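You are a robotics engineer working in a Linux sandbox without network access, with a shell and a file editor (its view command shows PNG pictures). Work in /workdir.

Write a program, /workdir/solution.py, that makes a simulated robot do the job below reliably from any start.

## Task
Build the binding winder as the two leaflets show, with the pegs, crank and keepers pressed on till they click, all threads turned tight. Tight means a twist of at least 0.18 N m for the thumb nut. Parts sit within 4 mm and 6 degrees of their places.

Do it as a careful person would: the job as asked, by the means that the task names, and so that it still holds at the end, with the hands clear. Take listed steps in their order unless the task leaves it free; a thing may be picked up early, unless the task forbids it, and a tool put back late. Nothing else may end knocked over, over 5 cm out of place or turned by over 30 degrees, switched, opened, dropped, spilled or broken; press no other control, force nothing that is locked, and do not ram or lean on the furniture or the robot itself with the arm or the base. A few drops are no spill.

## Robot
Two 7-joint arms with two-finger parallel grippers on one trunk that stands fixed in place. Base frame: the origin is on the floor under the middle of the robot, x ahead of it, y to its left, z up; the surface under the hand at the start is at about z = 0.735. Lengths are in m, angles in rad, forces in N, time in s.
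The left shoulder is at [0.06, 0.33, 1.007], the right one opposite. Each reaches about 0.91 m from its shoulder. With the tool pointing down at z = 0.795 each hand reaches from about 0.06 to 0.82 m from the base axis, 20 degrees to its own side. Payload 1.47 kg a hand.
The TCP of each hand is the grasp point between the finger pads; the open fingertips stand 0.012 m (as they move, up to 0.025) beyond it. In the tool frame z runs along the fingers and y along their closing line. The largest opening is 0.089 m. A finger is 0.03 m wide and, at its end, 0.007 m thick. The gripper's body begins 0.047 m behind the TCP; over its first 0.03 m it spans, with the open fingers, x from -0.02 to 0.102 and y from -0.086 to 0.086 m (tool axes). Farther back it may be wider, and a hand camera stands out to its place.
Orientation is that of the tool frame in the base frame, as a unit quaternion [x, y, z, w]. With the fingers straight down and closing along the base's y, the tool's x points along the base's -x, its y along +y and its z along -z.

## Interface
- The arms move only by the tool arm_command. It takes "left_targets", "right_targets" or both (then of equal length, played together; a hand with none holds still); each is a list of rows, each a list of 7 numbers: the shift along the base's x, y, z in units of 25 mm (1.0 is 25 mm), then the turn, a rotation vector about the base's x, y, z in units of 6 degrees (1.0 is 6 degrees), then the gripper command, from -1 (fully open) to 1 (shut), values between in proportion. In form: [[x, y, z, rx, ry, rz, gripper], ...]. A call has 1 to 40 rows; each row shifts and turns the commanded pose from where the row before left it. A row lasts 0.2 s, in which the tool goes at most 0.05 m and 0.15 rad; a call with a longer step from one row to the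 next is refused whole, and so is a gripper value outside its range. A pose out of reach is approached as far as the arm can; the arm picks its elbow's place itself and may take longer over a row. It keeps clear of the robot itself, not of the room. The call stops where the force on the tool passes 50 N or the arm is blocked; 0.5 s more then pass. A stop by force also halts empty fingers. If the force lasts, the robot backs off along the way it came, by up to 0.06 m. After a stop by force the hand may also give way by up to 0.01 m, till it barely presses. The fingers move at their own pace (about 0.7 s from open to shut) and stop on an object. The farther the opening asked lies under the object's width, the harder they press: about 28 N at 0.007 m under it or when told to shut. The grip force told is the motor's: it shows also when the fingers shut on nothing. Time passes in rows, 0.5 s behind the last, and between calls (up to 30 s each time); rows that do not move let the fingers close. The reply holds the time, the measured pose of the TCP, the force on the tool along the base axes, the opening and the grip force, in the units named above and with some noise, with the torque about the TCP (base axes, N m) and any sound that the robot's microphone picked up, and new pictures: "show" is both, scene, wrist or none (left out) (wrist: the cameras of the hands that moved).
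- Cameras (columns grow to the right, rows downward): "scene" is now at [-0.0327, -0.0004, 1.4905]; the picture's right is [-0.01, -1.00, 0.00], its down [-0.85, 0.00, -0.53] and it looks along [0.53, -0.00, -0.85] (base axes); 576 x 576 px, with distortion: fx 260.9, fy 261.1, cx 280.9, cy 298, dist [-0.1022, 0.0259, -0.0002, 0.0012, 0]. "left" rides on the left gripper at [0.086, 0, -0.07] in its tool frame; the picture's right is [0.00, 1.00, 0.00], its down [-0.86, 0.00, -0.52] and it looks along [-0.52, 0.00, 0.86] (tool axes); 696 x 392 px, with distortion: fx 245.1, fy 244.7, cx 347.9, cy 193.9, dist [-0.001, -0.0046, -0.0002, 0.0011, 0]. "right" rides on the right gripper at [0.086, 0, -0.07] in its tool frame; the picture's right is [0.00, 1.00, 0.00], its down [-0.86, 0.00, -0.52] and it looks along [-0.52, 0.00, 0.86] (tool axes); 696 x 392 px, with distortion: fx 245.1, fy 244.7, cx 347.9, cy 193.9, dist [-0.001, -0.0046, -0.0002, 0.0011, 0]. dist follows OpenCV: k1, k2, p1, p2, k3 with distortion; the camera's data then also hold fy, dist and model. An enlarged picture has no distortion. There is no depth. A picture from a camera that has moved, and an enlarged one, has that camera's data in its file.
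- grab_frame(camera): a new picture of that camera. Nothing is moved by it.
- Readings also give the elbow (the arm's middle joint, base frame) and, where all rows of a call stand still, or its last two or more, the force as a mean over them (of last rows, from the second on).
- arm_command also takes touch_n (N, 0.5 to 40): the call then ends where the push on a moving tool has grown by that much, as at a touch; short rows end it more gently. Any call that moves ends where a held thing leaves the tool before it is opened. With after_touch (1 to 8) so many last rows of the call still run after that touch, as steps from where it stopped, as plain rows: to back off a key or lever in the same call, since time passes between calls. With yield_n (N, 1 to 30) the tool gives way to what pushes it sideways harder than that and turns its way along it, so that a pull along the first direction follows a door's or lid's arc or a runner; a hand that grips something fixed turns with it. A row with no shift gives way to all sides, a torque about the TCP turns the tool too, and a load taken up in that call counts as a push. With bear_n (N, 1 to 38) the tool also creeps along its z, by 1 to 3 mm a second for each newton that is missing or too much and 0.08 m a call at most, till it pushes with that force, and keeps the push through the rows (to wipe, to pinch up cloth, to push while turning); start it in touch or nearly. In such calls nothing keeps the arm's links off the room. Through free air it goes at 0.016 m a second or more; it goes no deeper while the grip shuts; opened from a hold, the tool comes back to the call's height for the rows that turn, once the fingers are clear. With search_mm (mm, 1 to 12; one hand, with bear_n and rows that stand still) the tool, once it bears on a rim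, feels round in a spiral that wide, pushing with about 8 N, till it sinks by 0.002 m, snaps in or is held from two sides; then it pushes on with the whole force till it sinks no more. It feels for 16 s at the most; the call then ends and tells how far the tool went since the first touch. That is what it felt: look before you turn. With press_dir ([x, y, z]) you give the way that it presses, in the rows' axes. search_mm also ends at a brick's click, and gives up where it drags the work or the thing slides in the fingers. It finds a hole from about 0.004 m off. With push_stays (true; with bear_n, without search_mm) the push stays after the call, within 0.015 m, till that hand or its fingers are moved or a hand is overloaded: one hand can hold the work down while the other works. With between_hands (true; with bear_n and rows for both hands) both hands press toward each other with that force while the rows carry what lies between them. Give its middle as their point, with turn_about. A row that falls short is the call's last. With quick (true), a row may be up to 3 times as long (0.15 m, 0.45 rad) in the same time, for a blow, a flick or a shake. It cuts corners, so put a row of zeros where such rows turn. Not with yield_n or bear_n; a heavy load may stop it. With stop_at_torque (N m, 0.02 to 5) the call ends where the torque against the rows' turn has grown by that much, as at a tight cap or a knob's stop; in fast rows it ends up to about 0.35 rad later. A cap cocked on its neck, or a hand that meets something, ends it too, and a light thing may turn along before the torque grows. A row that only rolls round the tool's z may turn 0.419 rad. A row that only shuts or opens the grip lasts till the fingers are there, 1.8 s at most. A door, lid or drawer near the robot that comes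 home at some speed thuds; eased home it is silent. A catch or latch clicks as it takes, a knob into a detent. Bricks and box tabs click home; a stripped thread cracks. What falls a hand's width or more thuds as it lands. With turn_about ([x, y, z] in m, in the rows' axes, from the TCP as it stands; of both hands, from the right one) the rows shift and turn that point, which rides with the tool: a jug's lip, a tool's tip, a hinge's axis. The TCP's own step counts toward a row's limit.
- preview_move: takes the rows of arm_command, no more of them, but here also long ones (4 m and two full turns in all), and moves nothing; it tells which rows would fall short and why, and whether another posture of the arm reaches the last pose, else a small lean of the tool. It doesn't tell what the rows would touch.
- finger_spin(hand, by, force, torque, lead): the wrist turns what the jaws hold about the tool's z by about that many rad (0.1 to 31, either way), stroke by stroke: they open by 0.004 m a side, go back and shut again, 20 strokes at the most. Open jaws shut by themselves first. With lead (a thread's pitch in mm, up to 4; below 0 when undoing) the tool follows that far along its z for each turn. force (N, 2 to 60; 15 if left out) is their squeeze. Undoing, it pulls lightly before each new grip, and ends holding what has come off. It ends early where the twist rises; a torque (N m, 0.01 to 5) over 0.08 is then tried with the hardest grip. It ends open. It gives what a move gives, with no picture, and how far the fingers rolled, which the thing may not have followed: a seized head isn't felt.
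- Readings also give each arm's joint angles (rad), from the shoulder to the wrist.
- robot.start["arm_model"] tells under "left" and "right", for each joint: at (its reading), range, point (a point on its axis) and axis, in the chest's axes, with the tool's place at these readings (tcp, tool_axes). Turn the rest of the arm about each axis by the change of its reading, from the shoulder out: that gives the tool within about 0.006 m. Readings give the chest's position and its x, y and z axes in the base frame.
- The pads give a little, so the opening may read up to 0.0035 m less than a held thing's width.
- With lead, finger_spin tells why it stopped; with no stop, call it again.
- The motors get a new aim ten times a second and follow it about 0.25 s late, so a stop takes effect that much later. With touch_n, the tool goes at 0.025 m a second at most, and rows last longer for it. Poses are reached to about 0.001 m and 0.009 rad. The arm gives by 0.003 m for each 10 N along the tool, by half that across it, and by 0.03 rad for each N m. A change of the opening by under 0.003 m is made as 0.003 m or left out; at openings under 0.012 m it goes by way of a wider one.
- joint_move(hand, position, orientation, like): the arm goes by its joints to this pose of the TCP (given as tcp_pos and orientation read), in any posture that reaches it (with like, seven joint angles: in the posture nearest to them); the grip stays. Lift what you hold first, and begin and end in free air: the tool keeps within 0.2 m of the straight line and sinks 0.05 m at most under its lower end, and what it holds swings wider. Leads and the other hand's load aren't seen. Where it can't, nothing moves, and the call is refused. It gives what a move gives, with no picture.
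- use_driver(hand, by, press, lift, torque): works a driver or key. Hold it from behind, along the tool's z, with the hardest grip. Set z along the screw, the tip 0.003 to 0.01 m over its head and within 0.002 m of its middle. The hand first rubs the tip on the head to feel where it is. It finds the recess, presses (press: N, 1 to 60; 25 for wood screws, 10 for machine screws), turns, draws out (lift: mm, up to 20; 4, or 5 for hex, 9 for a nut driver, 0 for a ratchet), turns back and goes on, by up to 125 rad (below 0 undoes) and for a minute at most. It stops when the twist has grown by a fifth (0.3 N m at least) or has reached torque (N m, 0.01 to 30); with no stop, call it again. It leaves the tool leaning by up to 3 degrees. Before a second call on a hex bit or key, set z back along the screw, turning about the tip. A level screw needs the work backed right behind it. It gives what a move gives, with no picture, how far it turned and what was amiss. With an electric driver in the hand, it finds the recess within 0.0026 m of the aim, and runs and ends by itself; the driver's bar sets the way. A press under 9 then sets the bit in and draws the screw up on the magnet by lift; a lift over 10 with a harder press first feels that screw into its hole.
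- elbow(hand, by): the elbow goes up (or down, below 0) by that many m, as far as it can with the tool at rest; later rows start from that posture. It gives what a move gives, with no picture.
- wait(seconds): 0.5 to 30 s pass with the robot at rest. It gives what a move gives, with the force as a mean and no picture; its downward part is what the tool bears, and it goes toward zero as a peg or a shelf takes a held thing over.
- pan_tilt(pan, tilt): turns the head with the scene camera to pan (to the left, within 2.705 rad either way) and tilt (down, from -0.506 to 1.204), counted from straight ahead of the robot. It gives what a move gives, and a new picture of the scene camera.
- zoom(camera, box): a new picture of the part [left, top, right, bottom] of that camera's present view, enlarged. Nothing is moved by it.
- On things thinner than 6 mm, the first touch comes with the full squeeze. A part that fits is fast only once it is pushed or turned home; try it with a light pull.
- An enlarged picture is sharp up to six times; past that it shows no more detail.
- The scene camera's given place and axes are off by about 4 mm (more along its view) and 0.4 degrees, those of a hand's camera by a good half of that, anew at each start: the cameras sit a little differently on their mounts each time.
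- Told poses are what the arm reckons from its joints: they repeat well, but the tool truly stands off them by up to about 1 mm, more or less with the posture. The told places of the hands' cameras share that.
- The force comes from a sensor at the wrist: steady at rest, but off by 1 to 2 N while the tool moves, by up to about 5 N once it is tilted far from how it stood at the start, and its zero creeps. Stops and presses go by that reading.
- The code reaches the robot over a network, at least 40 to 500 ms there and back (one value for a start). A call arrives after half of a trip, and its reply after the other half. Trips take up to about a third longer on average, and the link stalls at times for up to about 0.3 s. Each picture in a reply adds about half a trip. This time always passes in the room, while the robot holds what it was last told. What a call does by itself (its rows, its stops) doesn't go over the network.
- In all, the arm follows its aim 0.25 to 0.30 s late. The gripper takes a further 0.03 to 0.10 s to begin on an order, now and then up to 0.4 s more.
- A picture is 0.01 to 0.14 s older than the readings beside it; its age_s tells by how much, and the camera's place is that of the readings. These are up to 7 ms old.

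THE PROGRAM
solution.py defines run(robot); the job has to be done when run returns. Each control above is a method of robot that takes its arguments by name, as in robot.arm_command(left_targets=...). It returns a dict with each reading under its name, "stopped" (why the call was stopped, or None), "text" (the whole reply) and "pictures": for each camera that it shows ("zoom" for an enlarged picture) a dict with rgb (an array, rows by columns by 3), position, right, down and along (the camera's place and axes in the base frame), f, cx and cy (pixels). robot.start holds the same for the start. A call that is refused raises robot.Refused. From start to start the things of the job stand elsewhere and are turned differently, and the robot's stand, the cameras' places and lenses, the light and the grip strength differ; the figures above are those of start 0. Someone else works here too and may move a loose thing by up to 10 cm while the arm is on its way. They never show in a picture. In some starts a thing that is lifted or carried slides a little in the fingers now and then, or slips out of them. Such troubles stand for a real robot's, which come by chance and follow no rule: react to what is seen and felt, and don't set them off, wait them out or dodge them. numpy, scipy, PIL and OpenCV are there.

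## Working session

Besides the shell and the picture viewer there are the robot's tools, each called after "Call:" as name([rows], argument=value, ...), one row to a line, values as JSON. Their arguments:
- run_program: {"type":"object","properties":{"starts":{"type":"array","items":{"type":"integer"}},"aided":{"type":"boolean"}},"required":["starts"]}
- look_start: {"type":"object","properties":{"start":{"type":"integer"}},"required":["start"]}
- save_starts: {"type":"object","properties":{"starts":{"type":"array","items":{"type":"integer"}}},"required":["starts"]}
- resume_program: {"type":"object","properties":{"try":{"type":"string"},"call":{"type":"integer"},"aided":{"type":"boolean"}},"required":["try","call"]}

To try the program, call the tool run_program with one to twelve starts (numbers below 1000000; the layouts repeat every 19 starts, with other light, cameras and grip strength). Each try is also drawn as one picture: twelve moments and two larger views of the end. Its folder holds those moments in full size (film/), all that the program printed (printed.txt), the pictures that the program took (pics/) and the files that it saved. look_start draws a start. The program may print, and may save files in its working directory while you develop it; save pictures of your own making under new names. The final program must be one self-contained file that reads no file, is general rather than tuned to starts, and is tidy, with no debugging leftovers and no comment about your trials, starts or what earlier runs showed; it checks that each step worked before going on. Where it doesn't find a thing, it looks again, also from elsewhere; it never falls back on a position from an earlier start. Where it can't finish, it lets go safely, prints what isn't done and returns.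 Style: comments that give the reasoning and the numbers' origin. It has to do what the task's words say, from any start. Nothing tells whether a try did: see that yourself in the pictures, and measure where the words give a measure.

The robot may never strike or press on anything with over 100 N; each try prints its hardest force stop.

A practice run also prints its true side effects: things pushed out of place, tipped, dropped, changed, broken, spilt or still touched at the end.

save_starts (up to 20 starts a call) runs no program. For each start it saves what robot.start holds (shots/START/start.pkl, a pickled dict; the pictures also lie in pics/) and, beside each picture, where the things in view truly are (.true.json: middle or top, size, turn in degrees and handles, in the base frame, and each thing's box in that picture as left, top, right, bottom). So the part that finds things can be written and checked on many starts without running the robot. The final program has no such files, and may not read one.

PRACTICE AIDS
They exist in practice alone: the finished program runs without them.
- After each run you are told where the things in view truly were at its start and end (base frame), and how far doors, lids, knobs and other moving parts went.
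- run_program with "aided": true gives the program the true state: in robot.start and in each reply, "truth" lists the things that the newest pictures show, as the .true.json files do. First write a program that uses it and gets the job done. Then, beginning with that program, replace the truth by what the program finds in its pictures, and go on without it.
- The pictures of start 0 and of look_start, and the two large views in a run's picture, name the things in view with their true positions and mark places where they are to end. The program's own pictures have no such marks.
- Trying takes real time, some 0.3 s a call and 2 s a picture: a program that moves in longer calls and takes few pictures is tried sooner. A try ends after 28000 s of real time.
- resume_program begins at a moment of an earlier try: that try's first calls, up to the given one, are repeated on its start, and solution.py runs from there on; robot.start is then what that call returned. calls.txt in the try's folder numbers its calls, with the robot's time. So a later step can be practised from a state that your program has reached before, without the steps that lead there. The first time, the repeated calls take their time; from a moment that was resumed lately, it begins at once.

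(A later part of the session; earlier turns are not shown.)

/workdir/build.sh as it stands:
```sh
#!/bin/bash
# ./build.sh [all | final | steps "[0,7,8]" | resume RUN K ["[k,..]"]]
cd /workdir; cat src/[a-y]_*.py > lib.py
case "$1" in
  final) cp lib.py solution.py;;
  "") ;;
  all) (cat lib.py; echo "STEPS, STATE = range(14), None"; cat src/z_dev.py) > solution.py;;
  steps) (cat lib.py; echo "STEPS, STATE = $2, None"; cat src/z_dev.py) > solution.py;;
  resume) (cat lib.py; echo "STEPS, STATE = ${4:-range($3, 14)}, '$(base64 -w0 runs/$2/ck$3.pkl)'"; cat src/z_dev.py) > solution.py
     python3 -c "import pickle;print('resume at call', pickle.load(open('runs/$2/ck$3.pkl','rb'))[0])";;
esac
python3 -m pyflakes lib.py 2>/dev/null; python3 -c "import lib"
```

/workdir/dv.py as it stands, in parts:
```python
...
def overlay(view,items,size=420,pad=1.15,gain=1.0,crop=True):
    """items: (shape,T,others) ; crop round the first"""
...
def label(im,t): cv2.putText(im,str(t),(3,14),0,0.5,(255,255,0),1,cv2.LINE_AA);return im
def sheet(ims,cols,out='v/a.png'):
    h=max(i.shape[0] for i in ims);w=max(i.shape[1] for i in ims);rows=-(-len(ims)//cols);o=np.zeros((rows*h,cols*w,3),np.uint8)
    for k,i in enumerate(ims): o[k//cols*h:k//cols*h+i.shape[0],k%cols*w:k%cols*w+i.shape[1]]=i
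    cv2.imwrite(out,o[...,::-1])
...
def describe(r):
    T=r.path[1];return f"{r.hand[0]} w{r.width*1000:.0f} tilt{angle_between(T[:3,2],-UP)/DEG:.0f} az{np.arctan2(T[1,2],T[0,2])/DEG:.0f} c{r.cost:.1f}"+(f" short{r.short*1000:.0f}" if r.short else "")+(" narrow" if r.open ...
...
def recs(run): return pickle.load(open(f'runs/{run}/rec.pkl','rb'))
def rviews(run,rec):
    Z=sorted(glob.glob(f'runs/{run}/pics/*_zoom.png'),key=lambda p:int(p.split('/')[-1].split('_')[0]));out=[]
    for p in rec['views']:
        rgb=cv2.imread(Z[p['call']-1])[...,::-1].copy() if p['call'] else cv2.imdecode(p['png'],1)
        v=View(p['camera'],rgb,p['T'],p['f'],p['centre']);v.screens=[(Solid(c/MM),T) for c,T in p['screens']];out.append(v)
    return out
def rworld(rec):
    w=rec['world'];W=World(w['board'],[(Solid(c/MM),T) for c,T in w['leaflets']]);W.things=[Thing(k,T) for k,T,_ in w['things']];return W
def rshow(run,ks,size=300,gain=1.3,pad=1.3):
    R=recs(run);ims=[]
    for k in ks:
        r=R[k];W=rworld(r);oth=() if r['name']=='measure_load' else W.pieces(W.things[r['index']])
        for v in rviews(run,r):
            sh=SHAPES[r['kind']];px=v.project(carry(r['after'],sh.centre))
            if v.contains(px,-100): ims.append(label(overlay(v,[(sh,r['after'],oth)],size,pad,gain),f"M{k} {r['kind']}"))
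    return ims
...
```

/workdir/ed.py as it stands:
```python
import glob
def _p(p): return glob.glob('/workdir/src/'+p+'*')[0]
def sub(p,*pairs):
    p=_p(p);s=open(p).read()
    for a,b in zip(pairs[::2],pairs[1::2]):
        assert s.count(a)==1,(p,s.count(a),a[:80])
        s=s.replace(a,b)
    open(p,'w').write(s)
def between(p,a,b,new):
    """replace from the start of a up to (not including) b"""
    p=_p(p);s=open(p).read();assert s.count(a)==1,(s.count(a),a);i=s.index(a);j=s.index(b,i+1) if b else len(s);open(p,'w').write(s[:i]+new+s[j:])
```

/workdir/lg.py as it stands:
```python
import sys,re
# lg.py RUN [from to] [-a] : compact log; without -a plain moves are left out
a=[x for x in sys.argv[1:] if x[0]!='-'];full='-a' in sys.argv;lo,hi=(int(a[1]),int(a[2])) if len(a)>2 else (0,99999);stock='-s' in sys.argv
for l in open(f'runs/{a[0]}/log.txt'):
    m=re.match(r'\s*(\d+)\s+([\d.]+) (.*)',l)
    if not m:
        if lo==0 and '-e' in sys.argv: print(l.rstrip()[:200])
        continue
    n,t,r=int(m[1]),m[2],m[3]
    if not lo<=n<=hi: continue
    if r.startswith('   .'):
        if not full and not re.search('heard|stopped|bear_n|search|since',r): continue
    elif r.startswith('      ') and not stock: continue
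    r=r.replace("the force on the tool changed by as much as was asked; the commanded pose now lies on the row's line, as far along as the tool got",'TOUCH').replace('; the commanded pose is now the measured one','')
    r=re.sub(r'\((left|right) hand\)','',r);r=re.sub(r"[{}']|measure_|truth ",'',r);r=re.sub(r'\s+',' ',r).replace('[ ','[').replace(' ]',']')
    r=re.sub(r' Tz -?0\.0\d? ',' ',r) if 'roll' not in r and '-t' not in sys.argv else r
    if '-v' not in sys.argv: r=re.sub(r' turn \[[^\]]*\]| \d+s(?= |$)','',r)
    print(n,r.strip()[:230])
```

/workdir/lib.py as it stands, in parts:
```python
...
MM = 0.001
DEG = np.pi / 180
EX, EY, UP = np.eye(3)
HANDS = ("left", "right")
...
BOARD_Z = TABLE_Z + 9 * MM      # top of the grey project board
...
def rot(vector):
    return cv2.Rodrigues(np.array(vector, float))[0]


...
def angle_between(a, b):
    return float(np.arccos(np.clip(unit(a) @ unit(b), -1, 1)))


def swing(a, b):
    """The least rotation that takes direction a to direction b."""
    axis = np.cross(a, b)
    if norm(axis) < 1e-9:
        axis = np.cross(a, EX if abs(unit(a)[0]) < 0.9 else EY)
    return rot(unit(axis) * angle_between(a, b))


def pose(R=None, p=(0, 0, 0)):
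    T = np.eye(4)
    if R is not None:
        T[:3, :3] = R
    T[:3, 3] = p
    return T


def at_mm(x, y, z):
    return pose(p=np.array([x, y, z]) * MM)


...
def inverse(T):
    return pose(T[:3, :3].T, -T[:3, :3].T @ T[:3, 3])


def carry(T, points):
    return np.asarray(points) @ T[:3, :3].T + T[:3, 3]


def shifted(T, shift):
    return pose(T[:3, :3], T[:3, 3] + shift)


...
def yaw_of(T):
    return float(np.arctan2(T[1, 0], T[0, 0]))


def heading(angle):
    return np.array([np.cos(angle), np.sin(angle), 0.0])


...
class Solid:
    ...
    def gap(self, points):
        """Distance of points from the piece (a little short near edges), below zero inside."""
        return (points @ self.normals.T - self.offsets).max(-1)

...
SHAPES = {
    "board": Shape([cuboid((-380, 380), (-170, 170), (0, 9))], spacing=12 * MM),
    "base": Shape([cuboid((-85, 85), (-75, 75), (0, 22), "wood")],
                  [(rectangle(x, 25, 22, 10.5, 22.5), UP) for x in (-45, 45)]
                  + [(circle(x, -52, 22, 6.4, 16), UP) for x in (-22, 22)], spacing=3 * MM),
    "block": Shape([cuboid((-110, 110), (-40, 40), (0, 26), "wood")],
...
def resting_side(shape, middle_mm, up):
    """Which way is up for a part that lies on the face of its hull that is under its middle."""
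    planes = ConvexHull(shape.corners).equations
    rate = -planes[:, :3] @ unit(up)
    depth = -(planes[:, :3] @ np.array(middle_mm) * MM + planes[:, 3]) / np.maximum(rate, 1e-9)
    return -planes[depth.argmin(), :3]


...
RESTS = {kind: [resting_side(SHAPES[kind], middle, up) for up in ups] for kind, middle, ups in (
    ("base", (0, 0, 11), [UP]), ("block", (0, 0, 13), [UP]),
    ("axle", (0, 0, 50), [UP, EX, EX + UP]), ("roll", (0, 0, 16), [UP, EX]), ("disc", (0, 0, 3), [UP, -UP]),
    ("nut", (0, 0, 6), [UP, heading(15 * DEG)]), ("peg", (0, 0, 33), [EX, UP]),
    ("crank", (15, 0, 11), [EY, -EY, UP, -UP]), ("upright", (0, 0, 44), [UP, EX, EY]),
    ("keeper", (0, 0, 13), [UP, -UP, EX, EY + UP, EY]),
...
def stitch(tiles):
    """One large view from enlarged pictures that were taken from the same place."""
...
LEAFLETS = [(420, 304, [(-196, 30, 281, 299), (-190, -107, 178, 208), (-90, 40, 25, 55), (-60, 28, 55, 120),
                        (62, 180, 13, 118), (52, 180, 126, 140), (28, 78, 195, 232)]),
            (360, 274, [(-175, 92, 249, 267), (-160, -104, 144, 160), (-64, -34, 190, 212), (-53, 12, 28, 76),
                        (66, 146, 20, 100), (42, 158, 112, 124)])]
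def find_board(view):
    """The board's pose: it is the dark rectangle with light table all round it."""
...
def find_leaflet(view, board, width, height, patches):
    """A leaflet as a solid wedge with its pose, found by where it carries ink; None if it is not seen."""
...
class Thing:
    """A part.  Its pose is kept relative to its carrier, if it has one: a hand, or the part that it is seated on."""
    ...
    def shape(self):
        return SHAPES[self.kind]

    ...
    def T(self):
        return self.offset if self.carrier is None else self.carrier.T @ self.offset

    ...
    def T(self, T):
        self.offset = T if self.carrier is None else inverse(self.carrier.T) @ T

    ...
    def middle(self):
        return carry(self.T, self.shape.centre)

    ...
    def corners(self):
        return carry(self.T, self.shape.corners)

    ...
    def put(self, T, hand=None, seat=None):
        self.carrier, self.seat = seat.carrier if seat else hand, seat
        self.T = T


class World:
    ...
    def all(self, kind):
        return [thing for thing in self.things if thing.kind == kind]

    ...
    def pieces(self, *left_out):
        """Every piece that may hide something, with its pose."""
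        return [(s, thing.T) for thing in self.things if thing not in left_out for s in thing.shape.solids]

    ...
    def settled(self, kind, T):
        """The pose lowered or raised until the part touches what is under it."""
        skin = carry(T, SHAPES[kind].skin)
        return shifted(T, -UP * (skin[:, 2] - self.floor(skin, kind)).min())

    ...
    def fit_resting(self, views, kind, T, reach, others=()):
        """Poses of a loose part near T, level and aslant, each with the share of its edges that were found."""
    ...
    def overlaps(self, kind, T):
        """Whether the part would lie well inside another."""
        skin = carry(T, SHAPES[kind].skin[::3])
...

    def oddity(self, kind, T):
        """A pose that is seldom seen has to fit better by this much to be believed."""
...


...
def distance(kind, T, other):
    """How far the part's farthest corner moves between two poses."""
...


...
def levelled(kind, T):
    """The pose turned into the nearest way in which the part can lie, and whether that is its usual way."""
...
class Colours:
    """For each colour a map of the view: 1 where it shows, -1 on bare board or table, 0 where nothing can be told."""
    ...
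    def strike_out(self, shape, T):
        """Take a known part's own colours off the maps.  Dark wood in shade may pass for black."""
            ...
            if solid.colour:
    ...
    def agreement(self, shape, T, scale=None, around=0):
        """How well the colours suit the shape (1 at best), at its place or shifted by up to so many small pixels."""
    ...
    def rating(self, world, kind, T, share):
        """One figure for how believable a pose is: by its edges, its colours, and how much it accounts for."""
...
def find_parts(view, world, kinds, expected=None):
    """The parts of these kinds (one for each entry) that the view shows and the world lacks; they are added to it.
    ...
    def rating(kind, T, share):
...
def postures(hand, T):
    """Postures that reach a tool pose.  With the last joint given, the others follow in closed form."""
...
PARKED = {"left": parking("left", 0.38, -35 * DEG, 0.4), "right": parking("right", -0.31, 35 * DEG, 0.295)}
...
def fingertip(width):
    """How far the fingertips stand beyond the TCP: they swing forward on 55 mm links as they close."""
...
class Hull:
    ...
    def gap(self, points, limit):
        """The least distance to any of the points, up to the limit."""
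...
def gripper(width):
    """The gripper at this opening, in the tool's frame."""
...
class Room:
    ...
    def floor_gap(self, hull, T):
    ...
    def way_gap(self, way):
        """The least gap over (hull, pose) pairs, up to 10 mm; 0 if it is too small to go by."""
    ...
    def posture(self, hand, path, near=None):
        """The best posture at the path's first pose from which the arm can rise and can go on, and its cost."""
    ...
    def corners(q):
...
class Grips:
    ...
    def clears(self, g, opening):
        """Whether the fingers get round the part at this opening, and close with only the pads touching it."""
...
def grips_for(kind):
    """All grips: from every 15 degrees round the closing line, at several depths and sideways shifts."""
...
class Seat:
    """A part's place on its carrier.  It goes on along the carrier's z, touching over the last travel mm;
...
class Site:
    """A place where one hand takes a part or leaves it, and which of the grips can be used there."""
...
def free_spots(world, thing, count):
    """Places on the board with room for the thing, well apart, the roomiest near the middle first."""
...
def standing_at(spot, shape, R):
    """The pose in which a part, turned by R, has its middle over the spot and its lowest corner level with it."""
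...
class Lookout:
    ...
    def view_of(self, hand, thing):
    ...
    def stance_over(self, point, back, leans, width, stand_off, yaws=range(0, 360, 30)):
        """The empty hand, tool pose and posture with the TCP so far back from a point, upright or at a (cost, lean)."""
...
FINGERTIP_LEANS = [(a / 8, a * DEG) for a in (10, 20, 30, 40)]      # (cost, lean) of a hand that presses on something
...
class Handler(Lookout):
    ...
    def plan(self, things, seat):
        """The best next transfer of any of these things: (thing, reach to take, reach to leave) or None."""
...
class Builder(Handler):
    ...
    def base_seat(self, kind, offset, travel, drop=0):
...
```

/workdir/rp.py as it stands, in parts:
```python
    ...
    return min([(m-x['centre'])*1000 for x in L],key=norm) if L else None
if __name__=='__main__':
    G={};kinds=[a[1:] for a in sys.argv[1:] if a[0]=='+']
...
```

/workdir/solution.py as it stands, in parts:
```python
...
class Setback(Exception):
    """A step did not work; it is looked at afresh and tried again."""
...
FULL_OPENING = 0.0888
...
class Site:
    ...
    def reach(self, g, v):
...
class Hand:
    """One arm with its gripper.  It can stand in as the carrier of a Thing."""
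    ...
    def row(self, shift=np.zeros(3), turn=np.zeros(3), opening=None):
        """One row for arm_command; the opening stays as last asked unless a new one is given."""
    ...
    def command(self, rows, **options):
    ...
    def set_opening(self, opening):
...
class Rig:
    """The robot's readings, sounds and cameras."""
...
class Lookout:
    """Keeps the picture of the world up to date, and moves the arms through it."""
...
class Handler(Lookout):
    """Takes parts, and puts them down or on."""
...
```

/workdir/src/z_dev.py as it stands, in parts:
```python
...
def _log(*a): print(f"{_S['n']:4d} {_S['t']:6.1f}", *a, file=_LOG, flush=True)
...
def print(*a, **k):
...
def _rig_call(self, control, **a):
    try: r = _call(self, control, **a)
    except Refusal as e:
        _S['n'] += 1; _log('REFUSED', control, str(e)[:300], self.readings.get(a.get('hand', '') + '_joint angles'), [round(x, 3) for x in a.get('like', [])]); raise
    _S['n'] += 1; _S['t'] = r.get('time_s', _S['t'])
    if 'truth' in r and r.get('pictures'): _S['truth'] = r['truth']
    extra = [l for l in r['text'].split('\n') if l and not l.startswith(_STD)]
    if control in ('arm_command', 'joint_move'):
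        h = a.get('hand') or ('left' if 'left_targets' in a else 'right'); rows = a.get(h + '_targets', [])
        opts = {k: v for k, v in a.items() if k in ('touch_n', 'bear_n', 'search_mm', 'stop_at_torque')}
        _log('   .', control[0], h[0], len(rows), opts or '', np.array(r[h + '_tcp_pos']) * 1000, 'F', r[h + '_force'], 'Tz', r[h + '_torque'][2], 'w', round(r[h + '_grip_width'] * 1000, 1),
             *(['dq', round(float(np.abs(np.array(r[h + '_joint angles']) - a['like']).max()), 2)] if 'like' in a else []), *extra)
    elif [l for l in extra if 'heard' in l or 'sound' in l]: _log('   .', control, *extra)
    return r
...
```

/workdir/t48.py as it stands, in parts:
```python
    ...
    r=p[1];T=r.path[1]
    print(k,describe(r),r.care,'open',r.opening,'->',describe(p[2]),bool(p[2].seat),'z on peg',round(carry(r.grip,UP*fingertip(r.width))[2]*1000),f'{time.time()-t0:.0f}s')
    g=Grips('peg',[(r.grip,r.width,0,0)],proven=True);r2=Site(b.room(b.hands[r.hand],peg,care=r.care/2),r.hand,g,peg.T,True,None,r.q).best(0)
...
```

```bash
cd /workdir && export OMP_NUM_THREADS=1 && cat > t50.py <<'E'
from dv import *
import lib
RUN='027_start120'
calls=[l.split() for l in open(f'runs/{RUN}/calls.txt')]
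z=[int(c[0]) for c in calls if c[3]=='zoom']
Z=dict(zip(z,sorted(glob.glob(f'runs/{RUN}/pics/*_zoom.png'),key=lambda p:int(p.split('/')[-1].split('_')[0]))))
def zv(k,cam='scene'):
    p=json.load(open(Z[k][:-3]+'json'));p['rgb']=cv2.imread(Z[k])[...,::-1].copy();return view_of(cam,p)
def world120():
    head=stitch([zv(k) for k in range(577,583)])
    board=find_board(head);W=World(board,[find_leaflet(head,board,*l) for l in LEAFLETS])
    base=Thing('base',pose(rot(UP*-12*DEG),(0.406,0.131,BOARD_Z)));block=Thing('block',pose(rot(UP*-90*DEG),(0.455,-0.09,BOARD_Z)));W.things=[base,block]
    for kind,x,y in(('peg',-22,-52),('peg',22,-52),('upright',-45,25),('upright',45,25)):
        s=Seat(kind,base,at_mm(x,y,6),16);t=Thing(kind,s.T);t.put(s.T,seat=s);W.things.append(t)
    return head,W
if __name__=='__main__':
    for u in RESTS['reel']: print(u,'az',round(np.arctan2(u[1],u[0])/DEG),'el',round(np.arcsin(u[2])/DEG))
    head,W=world120();print(W.board[:3,3],yaw_of(W.board)/DEG)
    ims=[]
    for name,v in [('head',head),('633',zv(633,'right'))]+[(k,stitch([zv(j,'right') for j in range(k,k+4)])) for k in (585,593,602,611,619,626)]:
        t0=time.time();f=find_parts(v,W,['reel'])
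        for t in f:
            W.things.remove(t);T=t.T
            print(name,'axle mid',carry(T,(0,0,.067))*1000,'el',round(np.arcsin(T[2,2])/DEG),'up',T[2,:3],f'{time.time()-t0:.0f}s')
            ims.append(label(overlay(v,[(t.shape,T,())],380,1.3),name))
        if not f: print(name,None,f'{time.time()-t0:.0f}s')
    if ims: sheet(ims,4)
E
python3 - <<'E'
from dv import *
sh=SHAPES['reel']
for mid in ((0,0,55),(2,0,62)):
  for el in (-30,50):
    out=[]
    for a in range(0,360,30):
        u=resting_side(sh,mid,heading(a*DEG)*np.cos(el*DEG)+UP*np.sin(el*DEG));out.append((a,round(np.arctan2(u[1],u[0])/DEG),round(np.arcsin(u[2])/DEG)))
    print(mid,el,out)
E
python3 t50.py
```

```text
(0, 0, 55) -30 [(0, 3, -28), (30, 31, -28), (60, 59, -28), (90, 87, -26), (120, 115, -15), (150, 149, -3), (180, -180, 1), (210, -149, -3), (240, -115, -15), (270, -87, -26), (300, -59, -28), (330, -31, -28)]
(0, 0, 55) 50 [(0, -3, 52), (30, 31, 52), (60, 59, 52), (90, 93, 52), (120, 121, 52), (150, 149, 52), (180, -177, 52), (210, -149, 52), (240, -121, 52), (270, -93, 52), (300, -59, 52), (330, -31, 52)]
(2, 0, 62) -30 [(0, 3, -28), (30, 31, -28), (60, 65, -28), (90, 87, -26), (120, 115, -15), (150, 143, -5), (180, -180, 1), (210, -143, -5), (240, -115, -15), (270, -87, -26), (300, -65, -28), (330, -31, -28)]
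(2, 0, 62) 50 [(0, -3, 52), (30, 31, 52), (60, 65, 52), (90, 93, 52), (120, 121, 52), (150, 149, 52), (180, -177, 52), (210, -149, 52), (240, -121, 52), (270, -93, 52), (300, -65, 52), (330, -31, 52)]
[-1.   -0.    0.01] az -180 el 1
[-0.67  0.74  0.  ] az 132 el 0
[-0.67 -0.74 -0.  ] az -132 el 0
[-0.05  1.   -0.  ] az 93 el 0
[ 0.05 -1.    0.  ] az -87 el 0
[ 0.74  0.67 -0.  ] az 42 el 0
[ 0.67 -0.74  0.  ] az -48 el 0
[0.38 0.15 0.73] -89.65225462107597
head None 6s
633 None 4s
585 None 0s
593 None 6s
602 None 4s
611 None 6s
619 None 0s
626 axle mid [596.42 -34.29 780.68] el -7 up [ 0.5  -0.86 -0.11] 10s
```

```bash
cd /workdir && export OMP_NUM_THREADS=1 && python3 - <<'E'
from ed import sub
sub('b_shapes','''    ("reel", (0, 0, 55), [heading(a * 45 * DEG) for a in (4, 3, 5, 2, 6, 1, 7)]))}''','''    # The reel lies on both discs, or is tipped onto its crank or onto the axle's foot.
    ("reel", (0, 0, 55), [heading(a * 45 * DEG) + rise * UP for rise, turns in (
        (0, (4, 3, 5, 2, 6, 1, 7)), (-0.5, (2, 6, 1, 7, 0)), (1.2, (4, 3, 5, 2, 6))) for a in turns]))}''')
E
./build.sh; python3 t50.py | tail -n +8
```

```text
[ 0.04  0.9  -0.43] az 87 el -26
[ 0.04 -0.9  -0.43] az -87 el -26
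[ 0.59  0.65 -0.47] az 48 el -28
[ 0.65 -0.59 -0.47] az -42 el -28
[ 0.88  0.04 -0.47] az 3 el -28
[-0.62 -0.03  0.78] az -177 el 52
[-0.46  0.42  0.78] az 138 el 52
[-0.42 -0.46  0.78] az -132 el 52
[-0.03  0.62  0.78] az 93 el 52
[-0.03 -0.62  0.78] az -93 el 52
[0.38 0.15 0.73] -89.65225462107597
head None 9s
633 axle mid [596.56 -31.05 777.75] el -27 up [ 0.31 -0.84 -0.45] 10s
585 None 0s
593 axle mid [597.32 -33.71 777.39] el -27 up [ 0.3  -0.84 -0.46] 10s
602 None 7s
611 None 9s
619 None 0s
626 axle mid [595.33 -29.91 777.08] el -27 up [ 0.31 -0.84 -0.45] 16s
```

View /workdir/v/a.png

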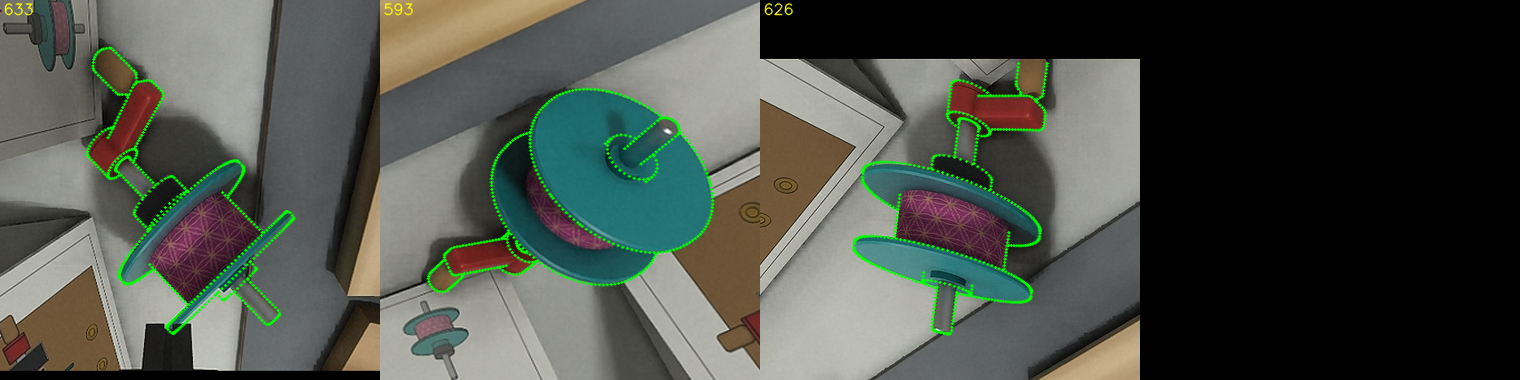

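```bash
cd /workdir && export OMP_NUM_THREADS=1 && cat > t51.py <<'E'
from t50 import *
class R:
    class Refused(Exception): pass
R.start=pickle.load(open('shots/6/start.pkl','rb'));b=Builder(R);head,W=world120();b.world=W;b.all_found=True
for h in HANDS: b.rig.readings[h+'_joint angles']=PARKED[h]
find_parts(head,W,['keeper','keeper'])
reel=find_parts(zv(633,'right'),W,['reel'])[0]
seat=b.base_seat('reel',pose(np.c_[-UP,EY,EX],np.array([-60,25,82])*MM),32)
def chain():
    out=[]
    for k in range(4):
        t0=time.time();p=b.plan([reel],seat)
        if not p: out.append(f'NONE {time.time()-t0:.0f}s');break
        out.append(f"{describe(p[1])} care{p[1].care} -> {describe(p[2])} {'SEAT' if p[2].seat else 'stop'} {time.time()-t0:.0f}s")
        if p[2].seat: break
        reel.put(p[2].part)
    return ' | '.join(out)
print(chain(),flush=True)
rng=np.random.default_rng(int(sys.argv[1]));n=0
while n<int(sys.argv[2]):
    side=rng.choice([0,1,2,7,8,12]);Rm=rot(UP*rng.uniform(0,6.28))@swing(RESTS['reel'][side],UP)
    spot=carry(W.board,(rng.uniform(-.3,.45),rng.uniform(-.17,.27),0.009))
    W.things.remove(reel);T=W.settled('reel',standing_at(spot,reel.shape,Rm));skin=carry(T,reel.shape.skin)
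    bad=min(s.gap(carry(inverse(P),skin)).min() for s,P in W.pieces()+W.leaflets)<0.002 or reel.corners[:,2].min()>.75
    W.things.append(reel)
    if bad or skin[:,2].min()>BOARD_Z+.002: continue
    reel.put(T);n+=1;print(side,(spot[:2]*1000).round(),chain(),flush=True)
E
(timeout 560 python3 t51.py 1 10 > tpa.txt 2>&1 &); timeout 560 python3 t51.py 2 10 > tpb.txt 2>&1; sleep 3; cat tpa.txt; tail -n +2 tpb.txt
```

```text
NONE 4s
1 [542. 428.] l w42 tilt12 az60 c0.1 care1 -> l w42 tilt60 az-102 c0.8 SEAT 2s
12 [589. -32.] l w42 tilt52 az22 c0.6 care1 -> l w42 tilt0 az0 c0.1 SEAT 1s
7 [ 279. -117.] l w42 tilt26 az-95 c0.1 care1 -> l w42 tilt90 az-102 c1.5 SEAT 1s
7 [ 299. -143.] l w42 tilt31 az-64 c1.2 care1 -> l w42 tilt75 az-102 c1.6 SEAT 2s
8 [247. 304.] l w42 tilt31 az-122 c0.5 care1 -> l w42 tilt75 az78 c1.6 SEAT 1s
12 [495. 443.] l w42 tilt52 az98 c0.5 care1 -> l w42 tilt0 az0 c0.1 SEAT 0s
0 [507. 430.] l w42 tilt1 az-148 c0.0 care1 -> l w42 tilt0 az0 c0.1 SEAT 0s
12 [ 307. -129.] r w42 tilt56 az124 c0.6 care1 -> r w42 tilt30 az78 c1.4 SEAT 14s
12 [ 255. -163.] r w42 tilt56 az143 c0.5 care1 -> r w42 tilt30 az78 c1.4 SEAT 13s
1 [297. -99.] l w42 tilt48 az-102 c0.5 care1 -> l w42 tilt0 az0 c0.1 SEAT 1s
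12 [ 516. -277.] l w42 tilt53 az-114 c1.4 care1 -> l w42 tilt15 az78 c0.2 SEAT 1s
2 [593.   4.] l w42 tilt12 az-36 c0.1 care1 -> l w42 tilt60 az78 c1.0 SEAT 1s
0 [363. -72.] l w42 tilt1 az179 c0.1 care1 -> l w42 tilt0 az0 c0.1 SEAT 1s
8 [256. 285.] l w42 tilt41 az157 c0.7 care1 -> l w42 tilt60 az78 c1.0 SEAT 1s
0 [ 258. -178.] l w42 tilt1 az7 c0.1 care1 -> l w42 tilt0 az0 c0.1 SEAT 0s
7 [232.  31.] l w42 tilt66 az-102 c1.8 care1 -> l w42 tilt30 az-102 c1.0 SEAT 3s
1 [ 560. -246.] l w42 tilt27 az-31 c0.7 care1 -> l w42 tilt75 az-102 c1.0 SEAT 1s
0 [575. 442.] l w42 tilt1 az107 c0.1 care1 -> l w42 tilt0 az0 c0.1 SEAT 0s
```

```bash
cd /workdir && export OMP_NUM_THREADS=1 && cat > t52.py <<'E'
exec(open('t51.py').read().split('def chain')[0])
from collections import Counter
print([(L[:3,3]*1000,yaw_of(L)/DEG) for s,L in W.leaflets])
G=grips_for('reel')
for care in (0.4,0):
  for h in HANDS:
    room=b.room(b.hands[h],reel,care=care,parked=True);S=Site(room,h,G,reel.T,True);C=Counter();ok=[]
    for g in np.nonzero(np.isfinite(S.rough[:,0]))[0]:
        if G.widths[g]<.04: continue
        T=S.poses[0]@G.poses[g];w=G.widths[g]
        if not G.clears(g,w+.016): continue
        way_in=[shifted(T,-T[:3,2]*k) for k in(0,.02,.045,.08)];way_up=[shifted(T,UP*.06*k) for k in (.2,.5,1)]
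        if room.floor_gap(gripper(w),T)<1e-4: C['floor']+=1
        elif not room.way_gap([(gripper(w+.007),P) for P in way_in]): C['in']+=1
        elif not room.way_gap([(gripper(w),P) for P in way_up]): C['up']+=1
        elif not room.posture(h,[way_in[-1],T,way_up[-1]]): C['posture']+=1;ok.append((round(angle_between(T[:3,2],-UP)/DEG),round(np.arctan2(T[1,2],T[0,2])/DEG),len(postures(h,way_in[-1])),len(postures(h,T))))
        else: C['ok']+=1
    print(care,h,C,set(ok),flush=True)
way=None
for w in range(0,360,45):
    try: r=b.stance_over(np.r_[reel.middle[:2],.825],fingertip(0),FINGERTIP_LEANS,0,.06,(w,w+180));print(w,r[0].name,round(angle_between(r[1][:3,2],-UP)/DEG))
    except Setback as e: print(w,e)
E
timeout 560 python3 t52.py
```

```text
[(array([622.9 , 177.43, 735.  ]), -80.65225462107597), (array([ 638.92, -259.31,  735.  ]), -92.65225462107598)]
0.4 left Counter() set()
0.4 right Counter({'ok': 345, 'posture': 90, 'floor': 63, 'in': 19}) {(27, 152, 0, 47), (27, 152, 0, 53), (27, 152, 0, 43), (27, 152, 0, 50), (27, 152, 0, 56), (27, 152, 0, 40), (27, 152, 0, 46), (27, 152, 0, 49), (27, 152, 0, 55), (27, 152, 0, 52), (27, 152, 0, 58), (27, 152, 0, 42), (27, 152, 0, 48), (27, 152, 0, 45), (27, 152, 0, 51), (27, 152, 0, 54), (27, 152, 0, 44)}
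0 left Counter() set()
0 right Counter({'ok': 348, 'posture': 90, 'floor': 64, 'in': 16}) {(27, 152, 0, 47), (27, 152, 0, 53), (27, 152, 0, 43), (27, 152, 0, 50), (27, 152, 0, 56), (27, 152, 0, 40), (27, 152, 0, 46), (27, 152, 0, 49), (27, 152, 0, 55), (27, 152, 0, 52), (27, 152, 0, 58), (27, 152, 0, 42), (27, 152, 0, 48), (27, 152, 0, 45), (27, 152, 0, 51), (27, 152, 0, 54), (27, 152, 0, 44)}
0 right 0
45 right 0
90 right 0
135 right 0
180 right 0
225 right 0
270 right 0
315 right 0
```

```bash
cd /workdir && export OMP_NUM_THREADS=1 && python3 - <<'E'
from ed import sub
sub('h_grips','''    for spot, up in itertools.product(free_spots(world, thing, spots), ups):
''','''    # Failing that, one that has fallen another way up is at least brought into the open as it lies.
    lying = levelled(kind, thing.T)[0][2, :3]
    fallen = [lying] * (thing.carrier is None and all(abs(up[2] - lying[2]) > 0.1 for up in ups))
    places = free_spots(world, thing, spots)
    for spot, up in [*itertools.product(places, ups), *itertools.product(places, fallen)]:
''')
E
./build.sh; timeout 560 python3 t51.py 1 0
```

```text
r w42 tilt36 az94 c0.3 care1 -> r w42 tilt48 az-62 c0.8 stop 9s | l w42 tilt41 az59 c0.9 care1 -> l w42 tilt60 az78 c1.0 SEAT 1s
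```

```bash
cd /workdir && python3 - <<'E'
import glob,re
for f in sorted(glob.glob('runs/0[12]*/log.txt')):
    kind=None;L=open(f).read().split('\n')
    for i,l in enumerate(L):
        m=re.search(r' TAKE (\w+)',l)
        if m: kind=m[1];i0=i
        if 'left the tool' in l and '   . ' in l:
            m=re.search(r'\. (\w) (\w) (\d+).*?\[([^\]]*)\]',l);r=re.search(r'row (\d+)',l)
            print(f.split('/')[1],kind,m[1],'z',m[4].split()[-1],'row',r and r[1],'lines since take',i-i0,end=' | ')
print()
for f in sorted(glob.glob('runs/02[67]*/printed.txt')):
    n=open(f).read().count('left the tool')
    print(f.split('/')[1][9:],n,end='; ')
E
```

```text
014_start3 peg a z 828.3 row 5 lines since take 11 | 019_start3 upright j z 938.2 row None lines since take 15 | 022_start33 crank a z 795.3 row 3 lines since take 22 | 022_start33 upright j z 897.7 row None lines since take 15 | 022_start33 keeper j z 873.9 row None lines since take 16 | 022_start39 axle j z 931.5 row None lines since take 14 | 022_start46 peg a z 775.5 row 1 lines since take 9 | 023_start64 peg a z 792.1 row 2 lines since take 29 | 024_start61 peg j z 842.3 row None lines since take 12 | 024_start67 keeper a z 833.1 row 6 lines since take 12 | 024_start68 peg j z 917.8 row None lines since take 17 | 
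103 0; 104 1; 108 0; 109 0; 111 0; 112 2; 98 2; 99 1; 114 0; 115 2; 116 1; 119 0; 120 2; 121 0; 122 0; 124 0; 
```

```bash
cd /workdir && cat > x120.py <<'E'

def _furnish(self, view):
    board = find_board(view); W = self.world = World(board, [find_leaflet(view, board, *l) for l in LEAFLETS])
    base, block = W.things = [Thing('base', pose(rot(UP * -12 * DEG), (0.406, 0.131, BOARD_Z))), Thing('block', pose(rot(UP * -90 * DEG), (0.455, -0.09, BOARD_Z)))]
    for kind, x, y in (('peg', -22, -52), ('peg', 22, -52), ('upright', -45, 25), ('upright', 45, 25)):
        s = Seat(kind, base, at_mm(x, y, 6), 16, 3); t = Thing(kind, s.T); t.put(s.T, seat=s); W.things.append(t)
    self.stock = ['reel'] + ['peg', 'upright', 'keeper'] * 2
    for h in self.hands.values(): h.set_opening(FULL_OPENING)
    return [base, block]
Lookout.furnish = _furnish
E
cat > xdrop.py <<'E'

# practice only: let parts fall, as slips do, to exercise the recovery
_DROP = {'rng': None, 'armed': False, 'count': {}}
def _drop(hand):
    _log('DROP', hand.load.kind, hand.load.middle * 1000); _DROP['armed'] = False
    hand.command([hand.row(opening=min(hand.width + 8 * MM, FULL_OPENING))] * 4); hand.set_opening(0)
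    raise Setback(f'injected drop of the {hand.load.kind}')
_take2 = Handler.take
def _take_drop(self, thing, reach):
    ok = _take2(self, thing, reach); D = _DROP
    D['rng'] = D['rng'] or np.random.default_rng(SEED + int(self.rig.robot.start['pictures']['scene']['rgb'].sum()) % 100000 if 'scene' in (self.rig.robot.start.get('pictures') or {}) else SEED)
    most, chance = DROPS.get(thing.kind, (0, 0)); D['armed'] = False
    if ok and D['count'].get(thing.kind, 0) < most and D['rng'].random() < chance:
        D['count'][thing.kind] = D['count'].get(thing.kind, 0) + 1
        if D['rng'].random() < 0.4: _drop(self.hands[reach.hand])
        D['armed'] = True
    return ok
Handler.take = _take_drop
_swing = Hand.swing_through
def _swing_drop(self, stops):
    if self.load and _DROP['armed']:
        rng = _DROP['rng']; k = rng.integers(len(stops)); prev = stops[k - 1] if k else self.q
        _swing(self, list(stops[:k]) + [prev + (stops[k] - prev) * rng.uniform(0.1, 0.9)]); _drop(self)
    return _swing(self, stops)
Hand.swing_through = _swing_drop
E
./build.sh steps "[0,11,12,13]" && cat x120.py >> solution.py && python3 -c "import ast;ast.parse(open('solution.py').read())"
```

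```text
(no output)
```

Call:
resume_program(try="027_start120", call=576, aided=true)

```text
start 120: the program ran to its end; ended at 1113 s after 0 calls; force stops 0; side effects: none; picture: runs/028_start120/film.png
truly, at the start (base frame, m): winder base middle [0.403, 0.135, 0.755], turned -12.0 degrees; forked upright middle [0.26, 0.388, 0.79], turned 127.0 degrees; forked upright middle [0.272, 0.116, 0.79], turned 162.0 degrees; reel axle middle [0.511, -0.149, 0.811], turned -20.0 degrees; binding roll middle [0.463, -0.253, 0.756], turned 3.0 degrees; reel disc middle [0.268, -0.114, 0.75], turned -52.0 degrees; fork keeper middle [0.394, 0.32, 0.754], turned -70.0 degrees; guide peg middle [0.237, 0.179, 0.751], turned 134.0 degrees; fork keeper middle [0.541, 0.2, 0.754], turned -100.0 degrees; guide peg middle [0.58, -0.02, 0.742], turned -155.0 degrees; thumb nut middle [0.425, 0.583, 0.741], turned 29.0 degrees; red crank middle [0.403, 0.434, 0.753], turned -92.0 degrees; winder project board middle [0.38, 0.15, 0.739], turned -90.0 degrees; spindle rest block middle [0.455, -0.09, 0.757], turned -90.0 degrees; leaflet middle [0.72, 0.197, 0.868], turned -82.0 degrees; reel leaflet middle [0.71, -0.257, 0.855], turned -88.0 degrees
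truly, at the end (base frame, m): winder base middle [0.406, 0.131, 0.755], turned -12.0 degrees; forked upright middle [0.455, 0.146, 0.796], turned 167.0 degrees; forked upright middle [0.368, 0.165, 0.796], turned 167.0 degrees; reel axle middle [0.595, -0.032, 0.777], turned -106.0 degrees; binding roll middle [0.585, -0.024, 0.783], turned 87.0 degrees; reel disc middle [0.6, -0.037, 0.772], turned 171.0 degrees; fork keeper middle [0.394, 0.32, 0.754], turned -70.0 degrees; guide peg middle [0.416, 0.076, 0.782], turned -143.0 degrees; fork keeper middle [0.541, 0.2, 0.754], turned -100.0 degrees; guide peg middle [0.373, 0.085, 0.782], turned 78.0 degrees; thumb nut middle [0.609, -0.043, 0.767], turned 96.0 degrees; red crank middle [0.636, -0.087, 0.749], turned -120.0 degrees
Stopped: 'scene'. Not done: find the parts, lay the reel into the forks, press the first keeper on, press the second keeper on.
```

```bash
cd /workdir && cat >> x120.py <<'E'
_rig_init = Rig.__init__
def _rig_new(self, robot):
    pictures = {c: robot.grab_frame(camera=c)['pictures'][c] for c in ('scene', 'left', 'right')}
    _rig_init(self, types.SimpleNamespace(start={**robot.start, 'pictures': pictures})); self.robot = robot
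Rig.__init__ = _rig_new
E
./build.sh steps "[0,11,12,13]" && cat x120.py >> solution.py && python3 -c "import ast;ast.parse(open('solution.py').read())"
```

```text
(no output)
```

Call:
resume_program(try="027_start120", call=576, aided=true)

```text
start 120: the program ran to its end; ended at 1939 s after 370 calls; force stops 0; side effects: none; picture: runs/029_start120/film.png
truly, at the start (base frame, m): winder base middle [0.403, 0.135, 0.755], turned -12.0 degrees; forked upright middle [0.26, 0.388, 0.79], turned 127.0 degrees; forked upright middle [0.272, 0.116, 0.79], turned 162.0 degrees; reel axle middle [0.511, -0.149, 0.811], turned -20.0 degrees; binding roll middle [0.463, -0.253, 0.756], turned 3.0 degrees; reel disc middle [0.268, -0.114, 0.75], turned -52.0 degrees; fork keeper middle [0.394, 0.32, 0.754], turned -70.0 degrees; guide peg middle [0.237, 0.179, 0.751], turned 134.0 degrees; fork keeper middle [0.541, 0.2, 0.754], turned -100.0 degrees; guide peg middle [0.58, -0.02, 0.742], turned -155.0 degrees; thumb nut middle [0.425, 0.583, 0.741], turned 29.0 degrees; red crank middle [0.403, 0.434, 0.753], turned -92.0 degrees; winder project board middle [0.38, 0.15, 0.739], turned -90.0 degrees; spindle rest block middle [0.455, -0.09, 0.757], turned -90.0 degrees; leaflet middle [0.72, 0.197, 0.868], turned -82.0 degrees; reel leaflet middle [0.71, -0.257, 0.855], turned -88.0 degrees
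truly, at the end (base frame, m): winder base middle [0.408, 0.11, 0.755], turned -21.0 degrees; forked upright middle [0.459, 0.118, 0.796], turned 159.0 degrees; forked upright middle [0.375, 0.149, 0.796], turned 159.0 degrees; reel axle middle [0.424, 0.13, 0.825], turned -111.0 degrees; binding roll middle [0.411, 0.136, 0.824], turned 69.0 degrees; reel disc middle [0.431, 0.127, 0.824], turned 69.0 degrees; fork keeper middle [0.375, 0.149, 0.843], turned 159.0 degrees; guide peg middle [0.41, 0.053, 0.782], turned -153.0 degrees; fork keeper middle [0.459, 0.118, 0.843], turned 159.0 degrees; guide peg middle [0.369, 0.069, 0.782], turned 70.0 degrees; thumb nut middle [0.443, 0.123, 0.825], turned 69.0 degrees; red crank middle [0.492, 0.107, 0.807], turned 69.0 degrees
Trying again: the reel is not where it was
Trying again: the reel is not where it was
Trying again: the reel is not in its place
The binding winder is built.
```

```bash
cd /workdir; python3 lg.py 029_start120 20 330 | cut -c1-210
```

```text
22 M1 refind block True share 0.91 moved [1.2 -3.9 1.1] | off [1.2 0.1 1.1] tilt 0.4/0 yaw -90.0/-90.0
28 CALIBRATE_HEAD
39 TAKE_STOCK
39 M2 refind base True share 0.79 moved [0.1 -0.1 0.3] | off [0.1 -0.1 0.3] tilt 0.1/0 yaw -12.4/-12.0
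39 M3 refind block True share 0.91 moved [0.1 -4.2 0.1]
53 STEP 11 lay the reel into the forks real 126
53 PLAN M4 reel r w42 tilt33 az103 c0.3 short0 open58 care1 -> r w42 tilt28 az99 c0.2 short0 open58 care1 stopover real 139
53 TAKE reel
56 M5 refind reel True share 0.56 moved [3.3 1.3 -0.2] | off [-0.6 -0.1 0.3] tilt 116.2/117 yaw -120.9/-106.0
65 SET_DOWN
68 M6 load reel share 0.63 moved [-0.7 -0.4 0.8] | off [-0.7 -0.6 0.9] tilt 118.1/118 yaw -149.1/-121.0
71 . a r 12 touch_n: 3 [296.2 -39.2 833.3] F [-0.9, 0.4, -0.4] w 40.0 stopped in row 12 : TOUCH
74 PLAN M7 reel r w42 tilt54 az160 c1.9 short0 open58 care1 -> r w42 tilt90 az78 c2.1 short0 open58 care1 seat real 243
74 TAKE reel
77 M8 refind reel False share 0.62 moved [0. 0. 0.] | off [-0.8 -0. 1.6] tilt 118.1/117 yaw -149.9/-122.0
81 M9 refind reel False share 0.64 moved [0. 0. 0.] | off [-0.8 -0. 1.6] tilt 118.1/117 yaw -149.9/-122.0
81 PRINT Trying again: the reel is not where it was
82 TAKE_STOCK
89 M10 refind base True share 0.79 moved [-0.1 0. 0.1] | off [0. -0.1 0.3] tilt 0.2/0 yaw -12.4/-12.0
89 M11 refind block True share 0.90 moved [-0.1 0.1 0.1]
89 PLAN M12 reel r w42 tilt54 az160 c3.0 short0 open58 care1 -> r w42 tilt90 az78 c2.1 short0 open58 care1 seat real 279
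89 TAKE reel
92 M13 refind reel False share 0.62 moved [0. 0. 0.] | off [-0. -0.6 1.7] tilt 117.6/117 yaw -149.6/-122.0
96 M14 refind reel False share 0.64 moved [0. 0. 0.] | off [-0. -0.6 1.7] tilt 117.6/117 yaw -149.6/-122.0
96 PRINT Trying again: the reel is not where it was
97 TAKE_STOCK
104 M15 refind base True share 0.79 moved [0. -0. 0.] | off [0.1 -0.1 0.3] tilt 0.2/0 yaw -12.4/-12.0
104 M16 refind block True share 0.90 moved [0. -0. -0.]
104 PLAN M17 reel r w42 tilt28 az100 c0.2 short0 open58 care1 -> r w42 tilt28 az-171 c0.2 short0 open58 care1 stopover real 334
104 TAKE reel
107 M18 refind reel True share 0.61 moved [-0.2 0. -0.9] | off [-0.1 -0.6 0.8] tilt 117.9/117 yaw -150.6/-122.0
113 SET_DOWN
117 M19 load reel share 0.66 moved [-0.2 0.1 0.2] | off [0.1 -0.3 -0.1] tilt 117.5/117 yaw -58.8/-31.0
120 . a r 12 touch_n: 3 [298.5 -46.4 832.6] F [0.0, 1.5, 1.2] Tz 0.13 w 40.0 stopped in row 12 : TOUCH
123 PLAN M20 reel l w42 tilt54 az-111 c1.7 short0 open58 care1 -> l w42 tilt90 az78 c2.3 short0 open58 care1 seat real 444
123 TAKE reel
128 M21 refind reel True share 0.59 moved [0.2 1. -0.] | off [0.4 -1.3 1.3] tilt 116.5/117 yaw -61.7/-33.0
137 INSERT reel
148 M22 load reel share 0.63 moved [-0.4 -0.2 0.] | off [-0.4 -0.2 -1.3] tilt 89.9/90 yaw -96.3/-102.0
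148 M23 flat base share 0.82 moved [-0.9 0. -0.3] | off [-0.9 -0. 0.] tilt 0.1/0 yaw -12.4/-12.0
158 M24 standing reel False share -0.22 moved [0. 0. 0.] seat off [2.3 -0.3 0.8] | off [-5.9 23.2 -1.3] tilt 90.2/90 yaw -158.4/-111.0
158 INSPECT reel
164 M25 flat base raised share -0.20 moved [0. 0. 0.] | off [-2.9 21. 0.] tilt 0.1/0 yaw -12.4/-21.0
164 M26 standing reel False share -0.22 moved [0. 0. 0.] seat off [2.3 -0.3 0.8] | off [-5.9 23.2 -1.3] tilt 90.2/90 yaw -158.4/-111.0
170 M27 flat base raised share -0.12 moved [0. 0. 0.] | off [-2.9 21. 0.] tilt 0.1/0 yaw -12.4/-21.0
170 M28 standing reel False share -0.18 moved [0. 0. 0.] seat off [2.3 -0.3 0.8] | off [-5.9 23.2 -1.3] tilt 90.2/90 yaw -158.4/-111.0
175 M29 flat base raised share -0.16 moved [0. 0. 0.] | off [-2.9 21. 0.] tilt 0.1/0 yaw -12.4/-21.0
175 M30 standing reel False share -0.17 moved [0. 0. 0.] seat off [2.3 -0.3 0.8] | off [-5.9 23.2 -1.3] tilt 90.2/90 yaw -158.4/-111.0
175 PRINT Trying again: the reel is not in its place
176 TAKE_STOCK
183 M31 refind base False share 0.71 moved [0. 0. 0.] | off [-2.9 21. 0.] tilt 0.1/0 yaw -12.4/-21.0
183 M32 refind block True share 0.90 moved [-1.5 -6.1 0.1]
189 M33 refind base True share 0.57 moved [2.4 -18.8 0.4] | off [-0.4 2.1 0.4] tilt 0.3/0 yaw -20.9/-21.0
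244 INSPECT reel
249 M34 flat base share 0.90 moved [0.9 -2.1 -0.4] | off [0.4 0. -0.] tilt 0.2/0 yaw -20.5/-21.0
249 M35 standing reel True share 0.68 moved [-0.1 -0.8 -1.5] seat off [0.8 -0.1 0.2] | off [-0.5 0.2 -0.4] tilt 90.4/90 yaw 71.4/-111.0
249 STEP 12 press the first keeper on real 912
249 PLAN M36 keeper l w44 tilt0 az-76 c0.1 short0 open60 care1 -> l w44 tilt0 az3 c0.2 short0 open60 care1 seat real 926
249 TAKE keeper
253 M37 refind keeper True share 0.77 moved [0.6 -0.7 0.] | off [0.7 -1.3 -0.] tilt 0.1/0 yaw 109.7/-70.0
261 INSERT keeper
273 M38 load keeper share 0.92 moved [0. -0.2 -0.3] | off [-1. 0.1 0.3] tilt 1.2/0 yaw -20.4/160.0
273 M39 flat base share 0.88 moved [0.1 -0.3 0.6] | off [0.5 -0.3 0.6] tilt 0.3/0 yaw -20.8/-21.0
273 M40 standing upright True share 0.58 moved [0.2 -0.4 -0.6] seat off [0.9 -0.7 -0.6] | off [-0.6 -1.1 -0.5] tilt 1.3/0 yaw -20.9/159.0
279 . a l 15 touch_n: 4 [369.6 151.7 871.3] F [0.9, 0.4, 0.6] w 44.0 stopped in row 8 : TOUCH
280 . a l 9 touch_n: 7 [369.4 152. 865.9] F [0.8, 0.2, 1.1] w 44.0 stopped in row 9 : TOUCH
281 . a l 5 touch_n: 7 [369.5 151.7 865.9] F [0.5, 0.4, 1.1] w 44.0 stopped in row 5 : TOUCH
285 M41 standing keeper True share 0.91 moved [-0.3 -0.2 -0.7] seat off [0.2 -0.2 1.2] | off [-0.1 0.3 -0.1] tilt 0.6/0 yaw -20.9/159.0
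285 PRESS keeper
291 M42 flat base share 0.88 moved [0. 1. -0.6] | off [0.6 0.7 -0.1] tilt 0.2/0 yaw -20.9/-21.0
291 M43 standing upright True share 0.68 moved [0.1 -0.2 0.6] seat off [0.8 0.4 0.] | off [0.5 -0.4 -0.3] tilt 1.2/0 yaw -20.4/159.0
291 M44 standing keeper True share 0.73 moved [0.1 -0.1 2.6] seat off [0.2 -0.2 3.8] | off [0.1 -0.6 2.6] tilt 1.6/0 yaw -21.2/159.0
296 . a l 11 touch_n: 3 [375.8 148.7 879.] F [0.6, 0.2, 1.1] w 0.0 stopped in row 8 : TOUCH
302 . a l 3 [375.9 148.7 877.3] F [-0.2, -0.7, 20.3] w 0.0 heard: snap
305 M45 standing keeper True share 0.73 moved [0. 0.1 -1.6] seat off [0.1 -0.2 2.2] | off [0.1 -1.5 2.] tilt 1.7/0 yaw -21.3/159.0
305 STEP 13 press the second keeper on real 1019
305 PLAN M46 keeper l w44 tilt0 az-144 c0.1 short0 open60 care1 -> l w44 tilt0 az-1 c0.2 short0 open60 care1 seat real 1022
305 TAKE keeper
310 M47 refind keeper True share 0.86 moved [-0.2 -0.9 0.1] | off [0.1 -1.3 -0.] tilt 0.1/0 yaw 80.1/-100.0
319 INSERT keeper
```

```bash
cd /workdir && export OMP_NUM_THREADS=1 && python3 lg.py 029_start120 148 158 -a | cut -c1-200; cat > t53.py <<'E'
from dv import *
run='029_start120';R=recs(run)
ims=rshow(run,[8,9,24],380,1.3,1.5)
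r=R[8];W=rworld(r);v=rviews(run,r)[0];reel=W.things.pop(r['index']);C=Colours(v,W)
for t in W.things: C.strike_out(t.shape,t.T)
for T,s in W.fit_resting([v],'reel',reel.T,3*MM+.05*reel.shape.radius,W.pieces()):
    print('share',round(s,2),'agree',float(C.agreement(reel.shape,T)[0,0]),'rating',C.rating(W,'reel',T,s),'odd',W.oddity('reel',T),W.oddity('reel',reel.T),'dist',distance('reel',T,reel.T)*1000,'overlap',W.overlaps('reel',T))
ims.append(cv2.resize(np.dstack([(C.maps[k]*100+128).astype(np.uint8) for k in('pink','teal','red')]),None,fx=.55,fy=.55))
sheet(ims,4)
E
python3 t53.py
```

```text
148 M22 load reel share 0.63 moved [-0.4 -0.2 0.] | off [-0.4 -0.2 -1.3] tilt 89.9/90 yaw -96.3/-102.0
148 M23 flat base share 0.82 moved [-0.9 0. -0.3] | off [-0.9 -0. 0.] tilt 0.1/0 yaw -12.4/-12.0
149 . a l 2 [392.4 108.2 898.3] F [0.2, 0.0, -0.7] w 39.6
150 . a l 4 [393.8 107.3 868.3] F [0.0, 0.4, -1.0] w 39.6
151 . a l 2 [393.2 108.4 867.8] F [0.1, 0.4, -0.8] w 39.6
152 . a l 2 [394.7 107.5 867.9] F [0.1, 0.4, -1.0] w 39.6
153 . a l 2 [393.3 107.9 868.4] F [0.0, 0.3, -1.0] w 39.6
154 . a l 21 touch_n: 4 [394. 107.4 829.1] F [-0.1, 0.4, 1.2] w 39.6
155 . a l 2 [394. 107.4 829.1] F [0.2, 0.4, 0.9] w 56.0
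156 . a l 3 [390.5 90.3 829.4] F [1.2, 4.0, 4.0] Tz 0.18 w 56.0
157 . a l 4 [376.1 29.6 827.2] F [0.1, 0.7, 1.2] w 56.0
158 M24 standing reel False share -0.22 moved [0. 0. 0.] seat off [2.3 -0.3 0.8] | off [-5.9 23.2 -1.3] tilt 90.2/90 yaw -158.4/-111.0
158 INSPECT reel
share 0.49 agree 0.07628349214792252 rating 0 odd 0.04006978161212543 0.0 dist 2.8234214844580325 overlap False
share 0.62 agree 0.058735623955726624 rating 0 odd 0.06697110763356758 0.0 dist 2.7504875790068266 overlap False
```

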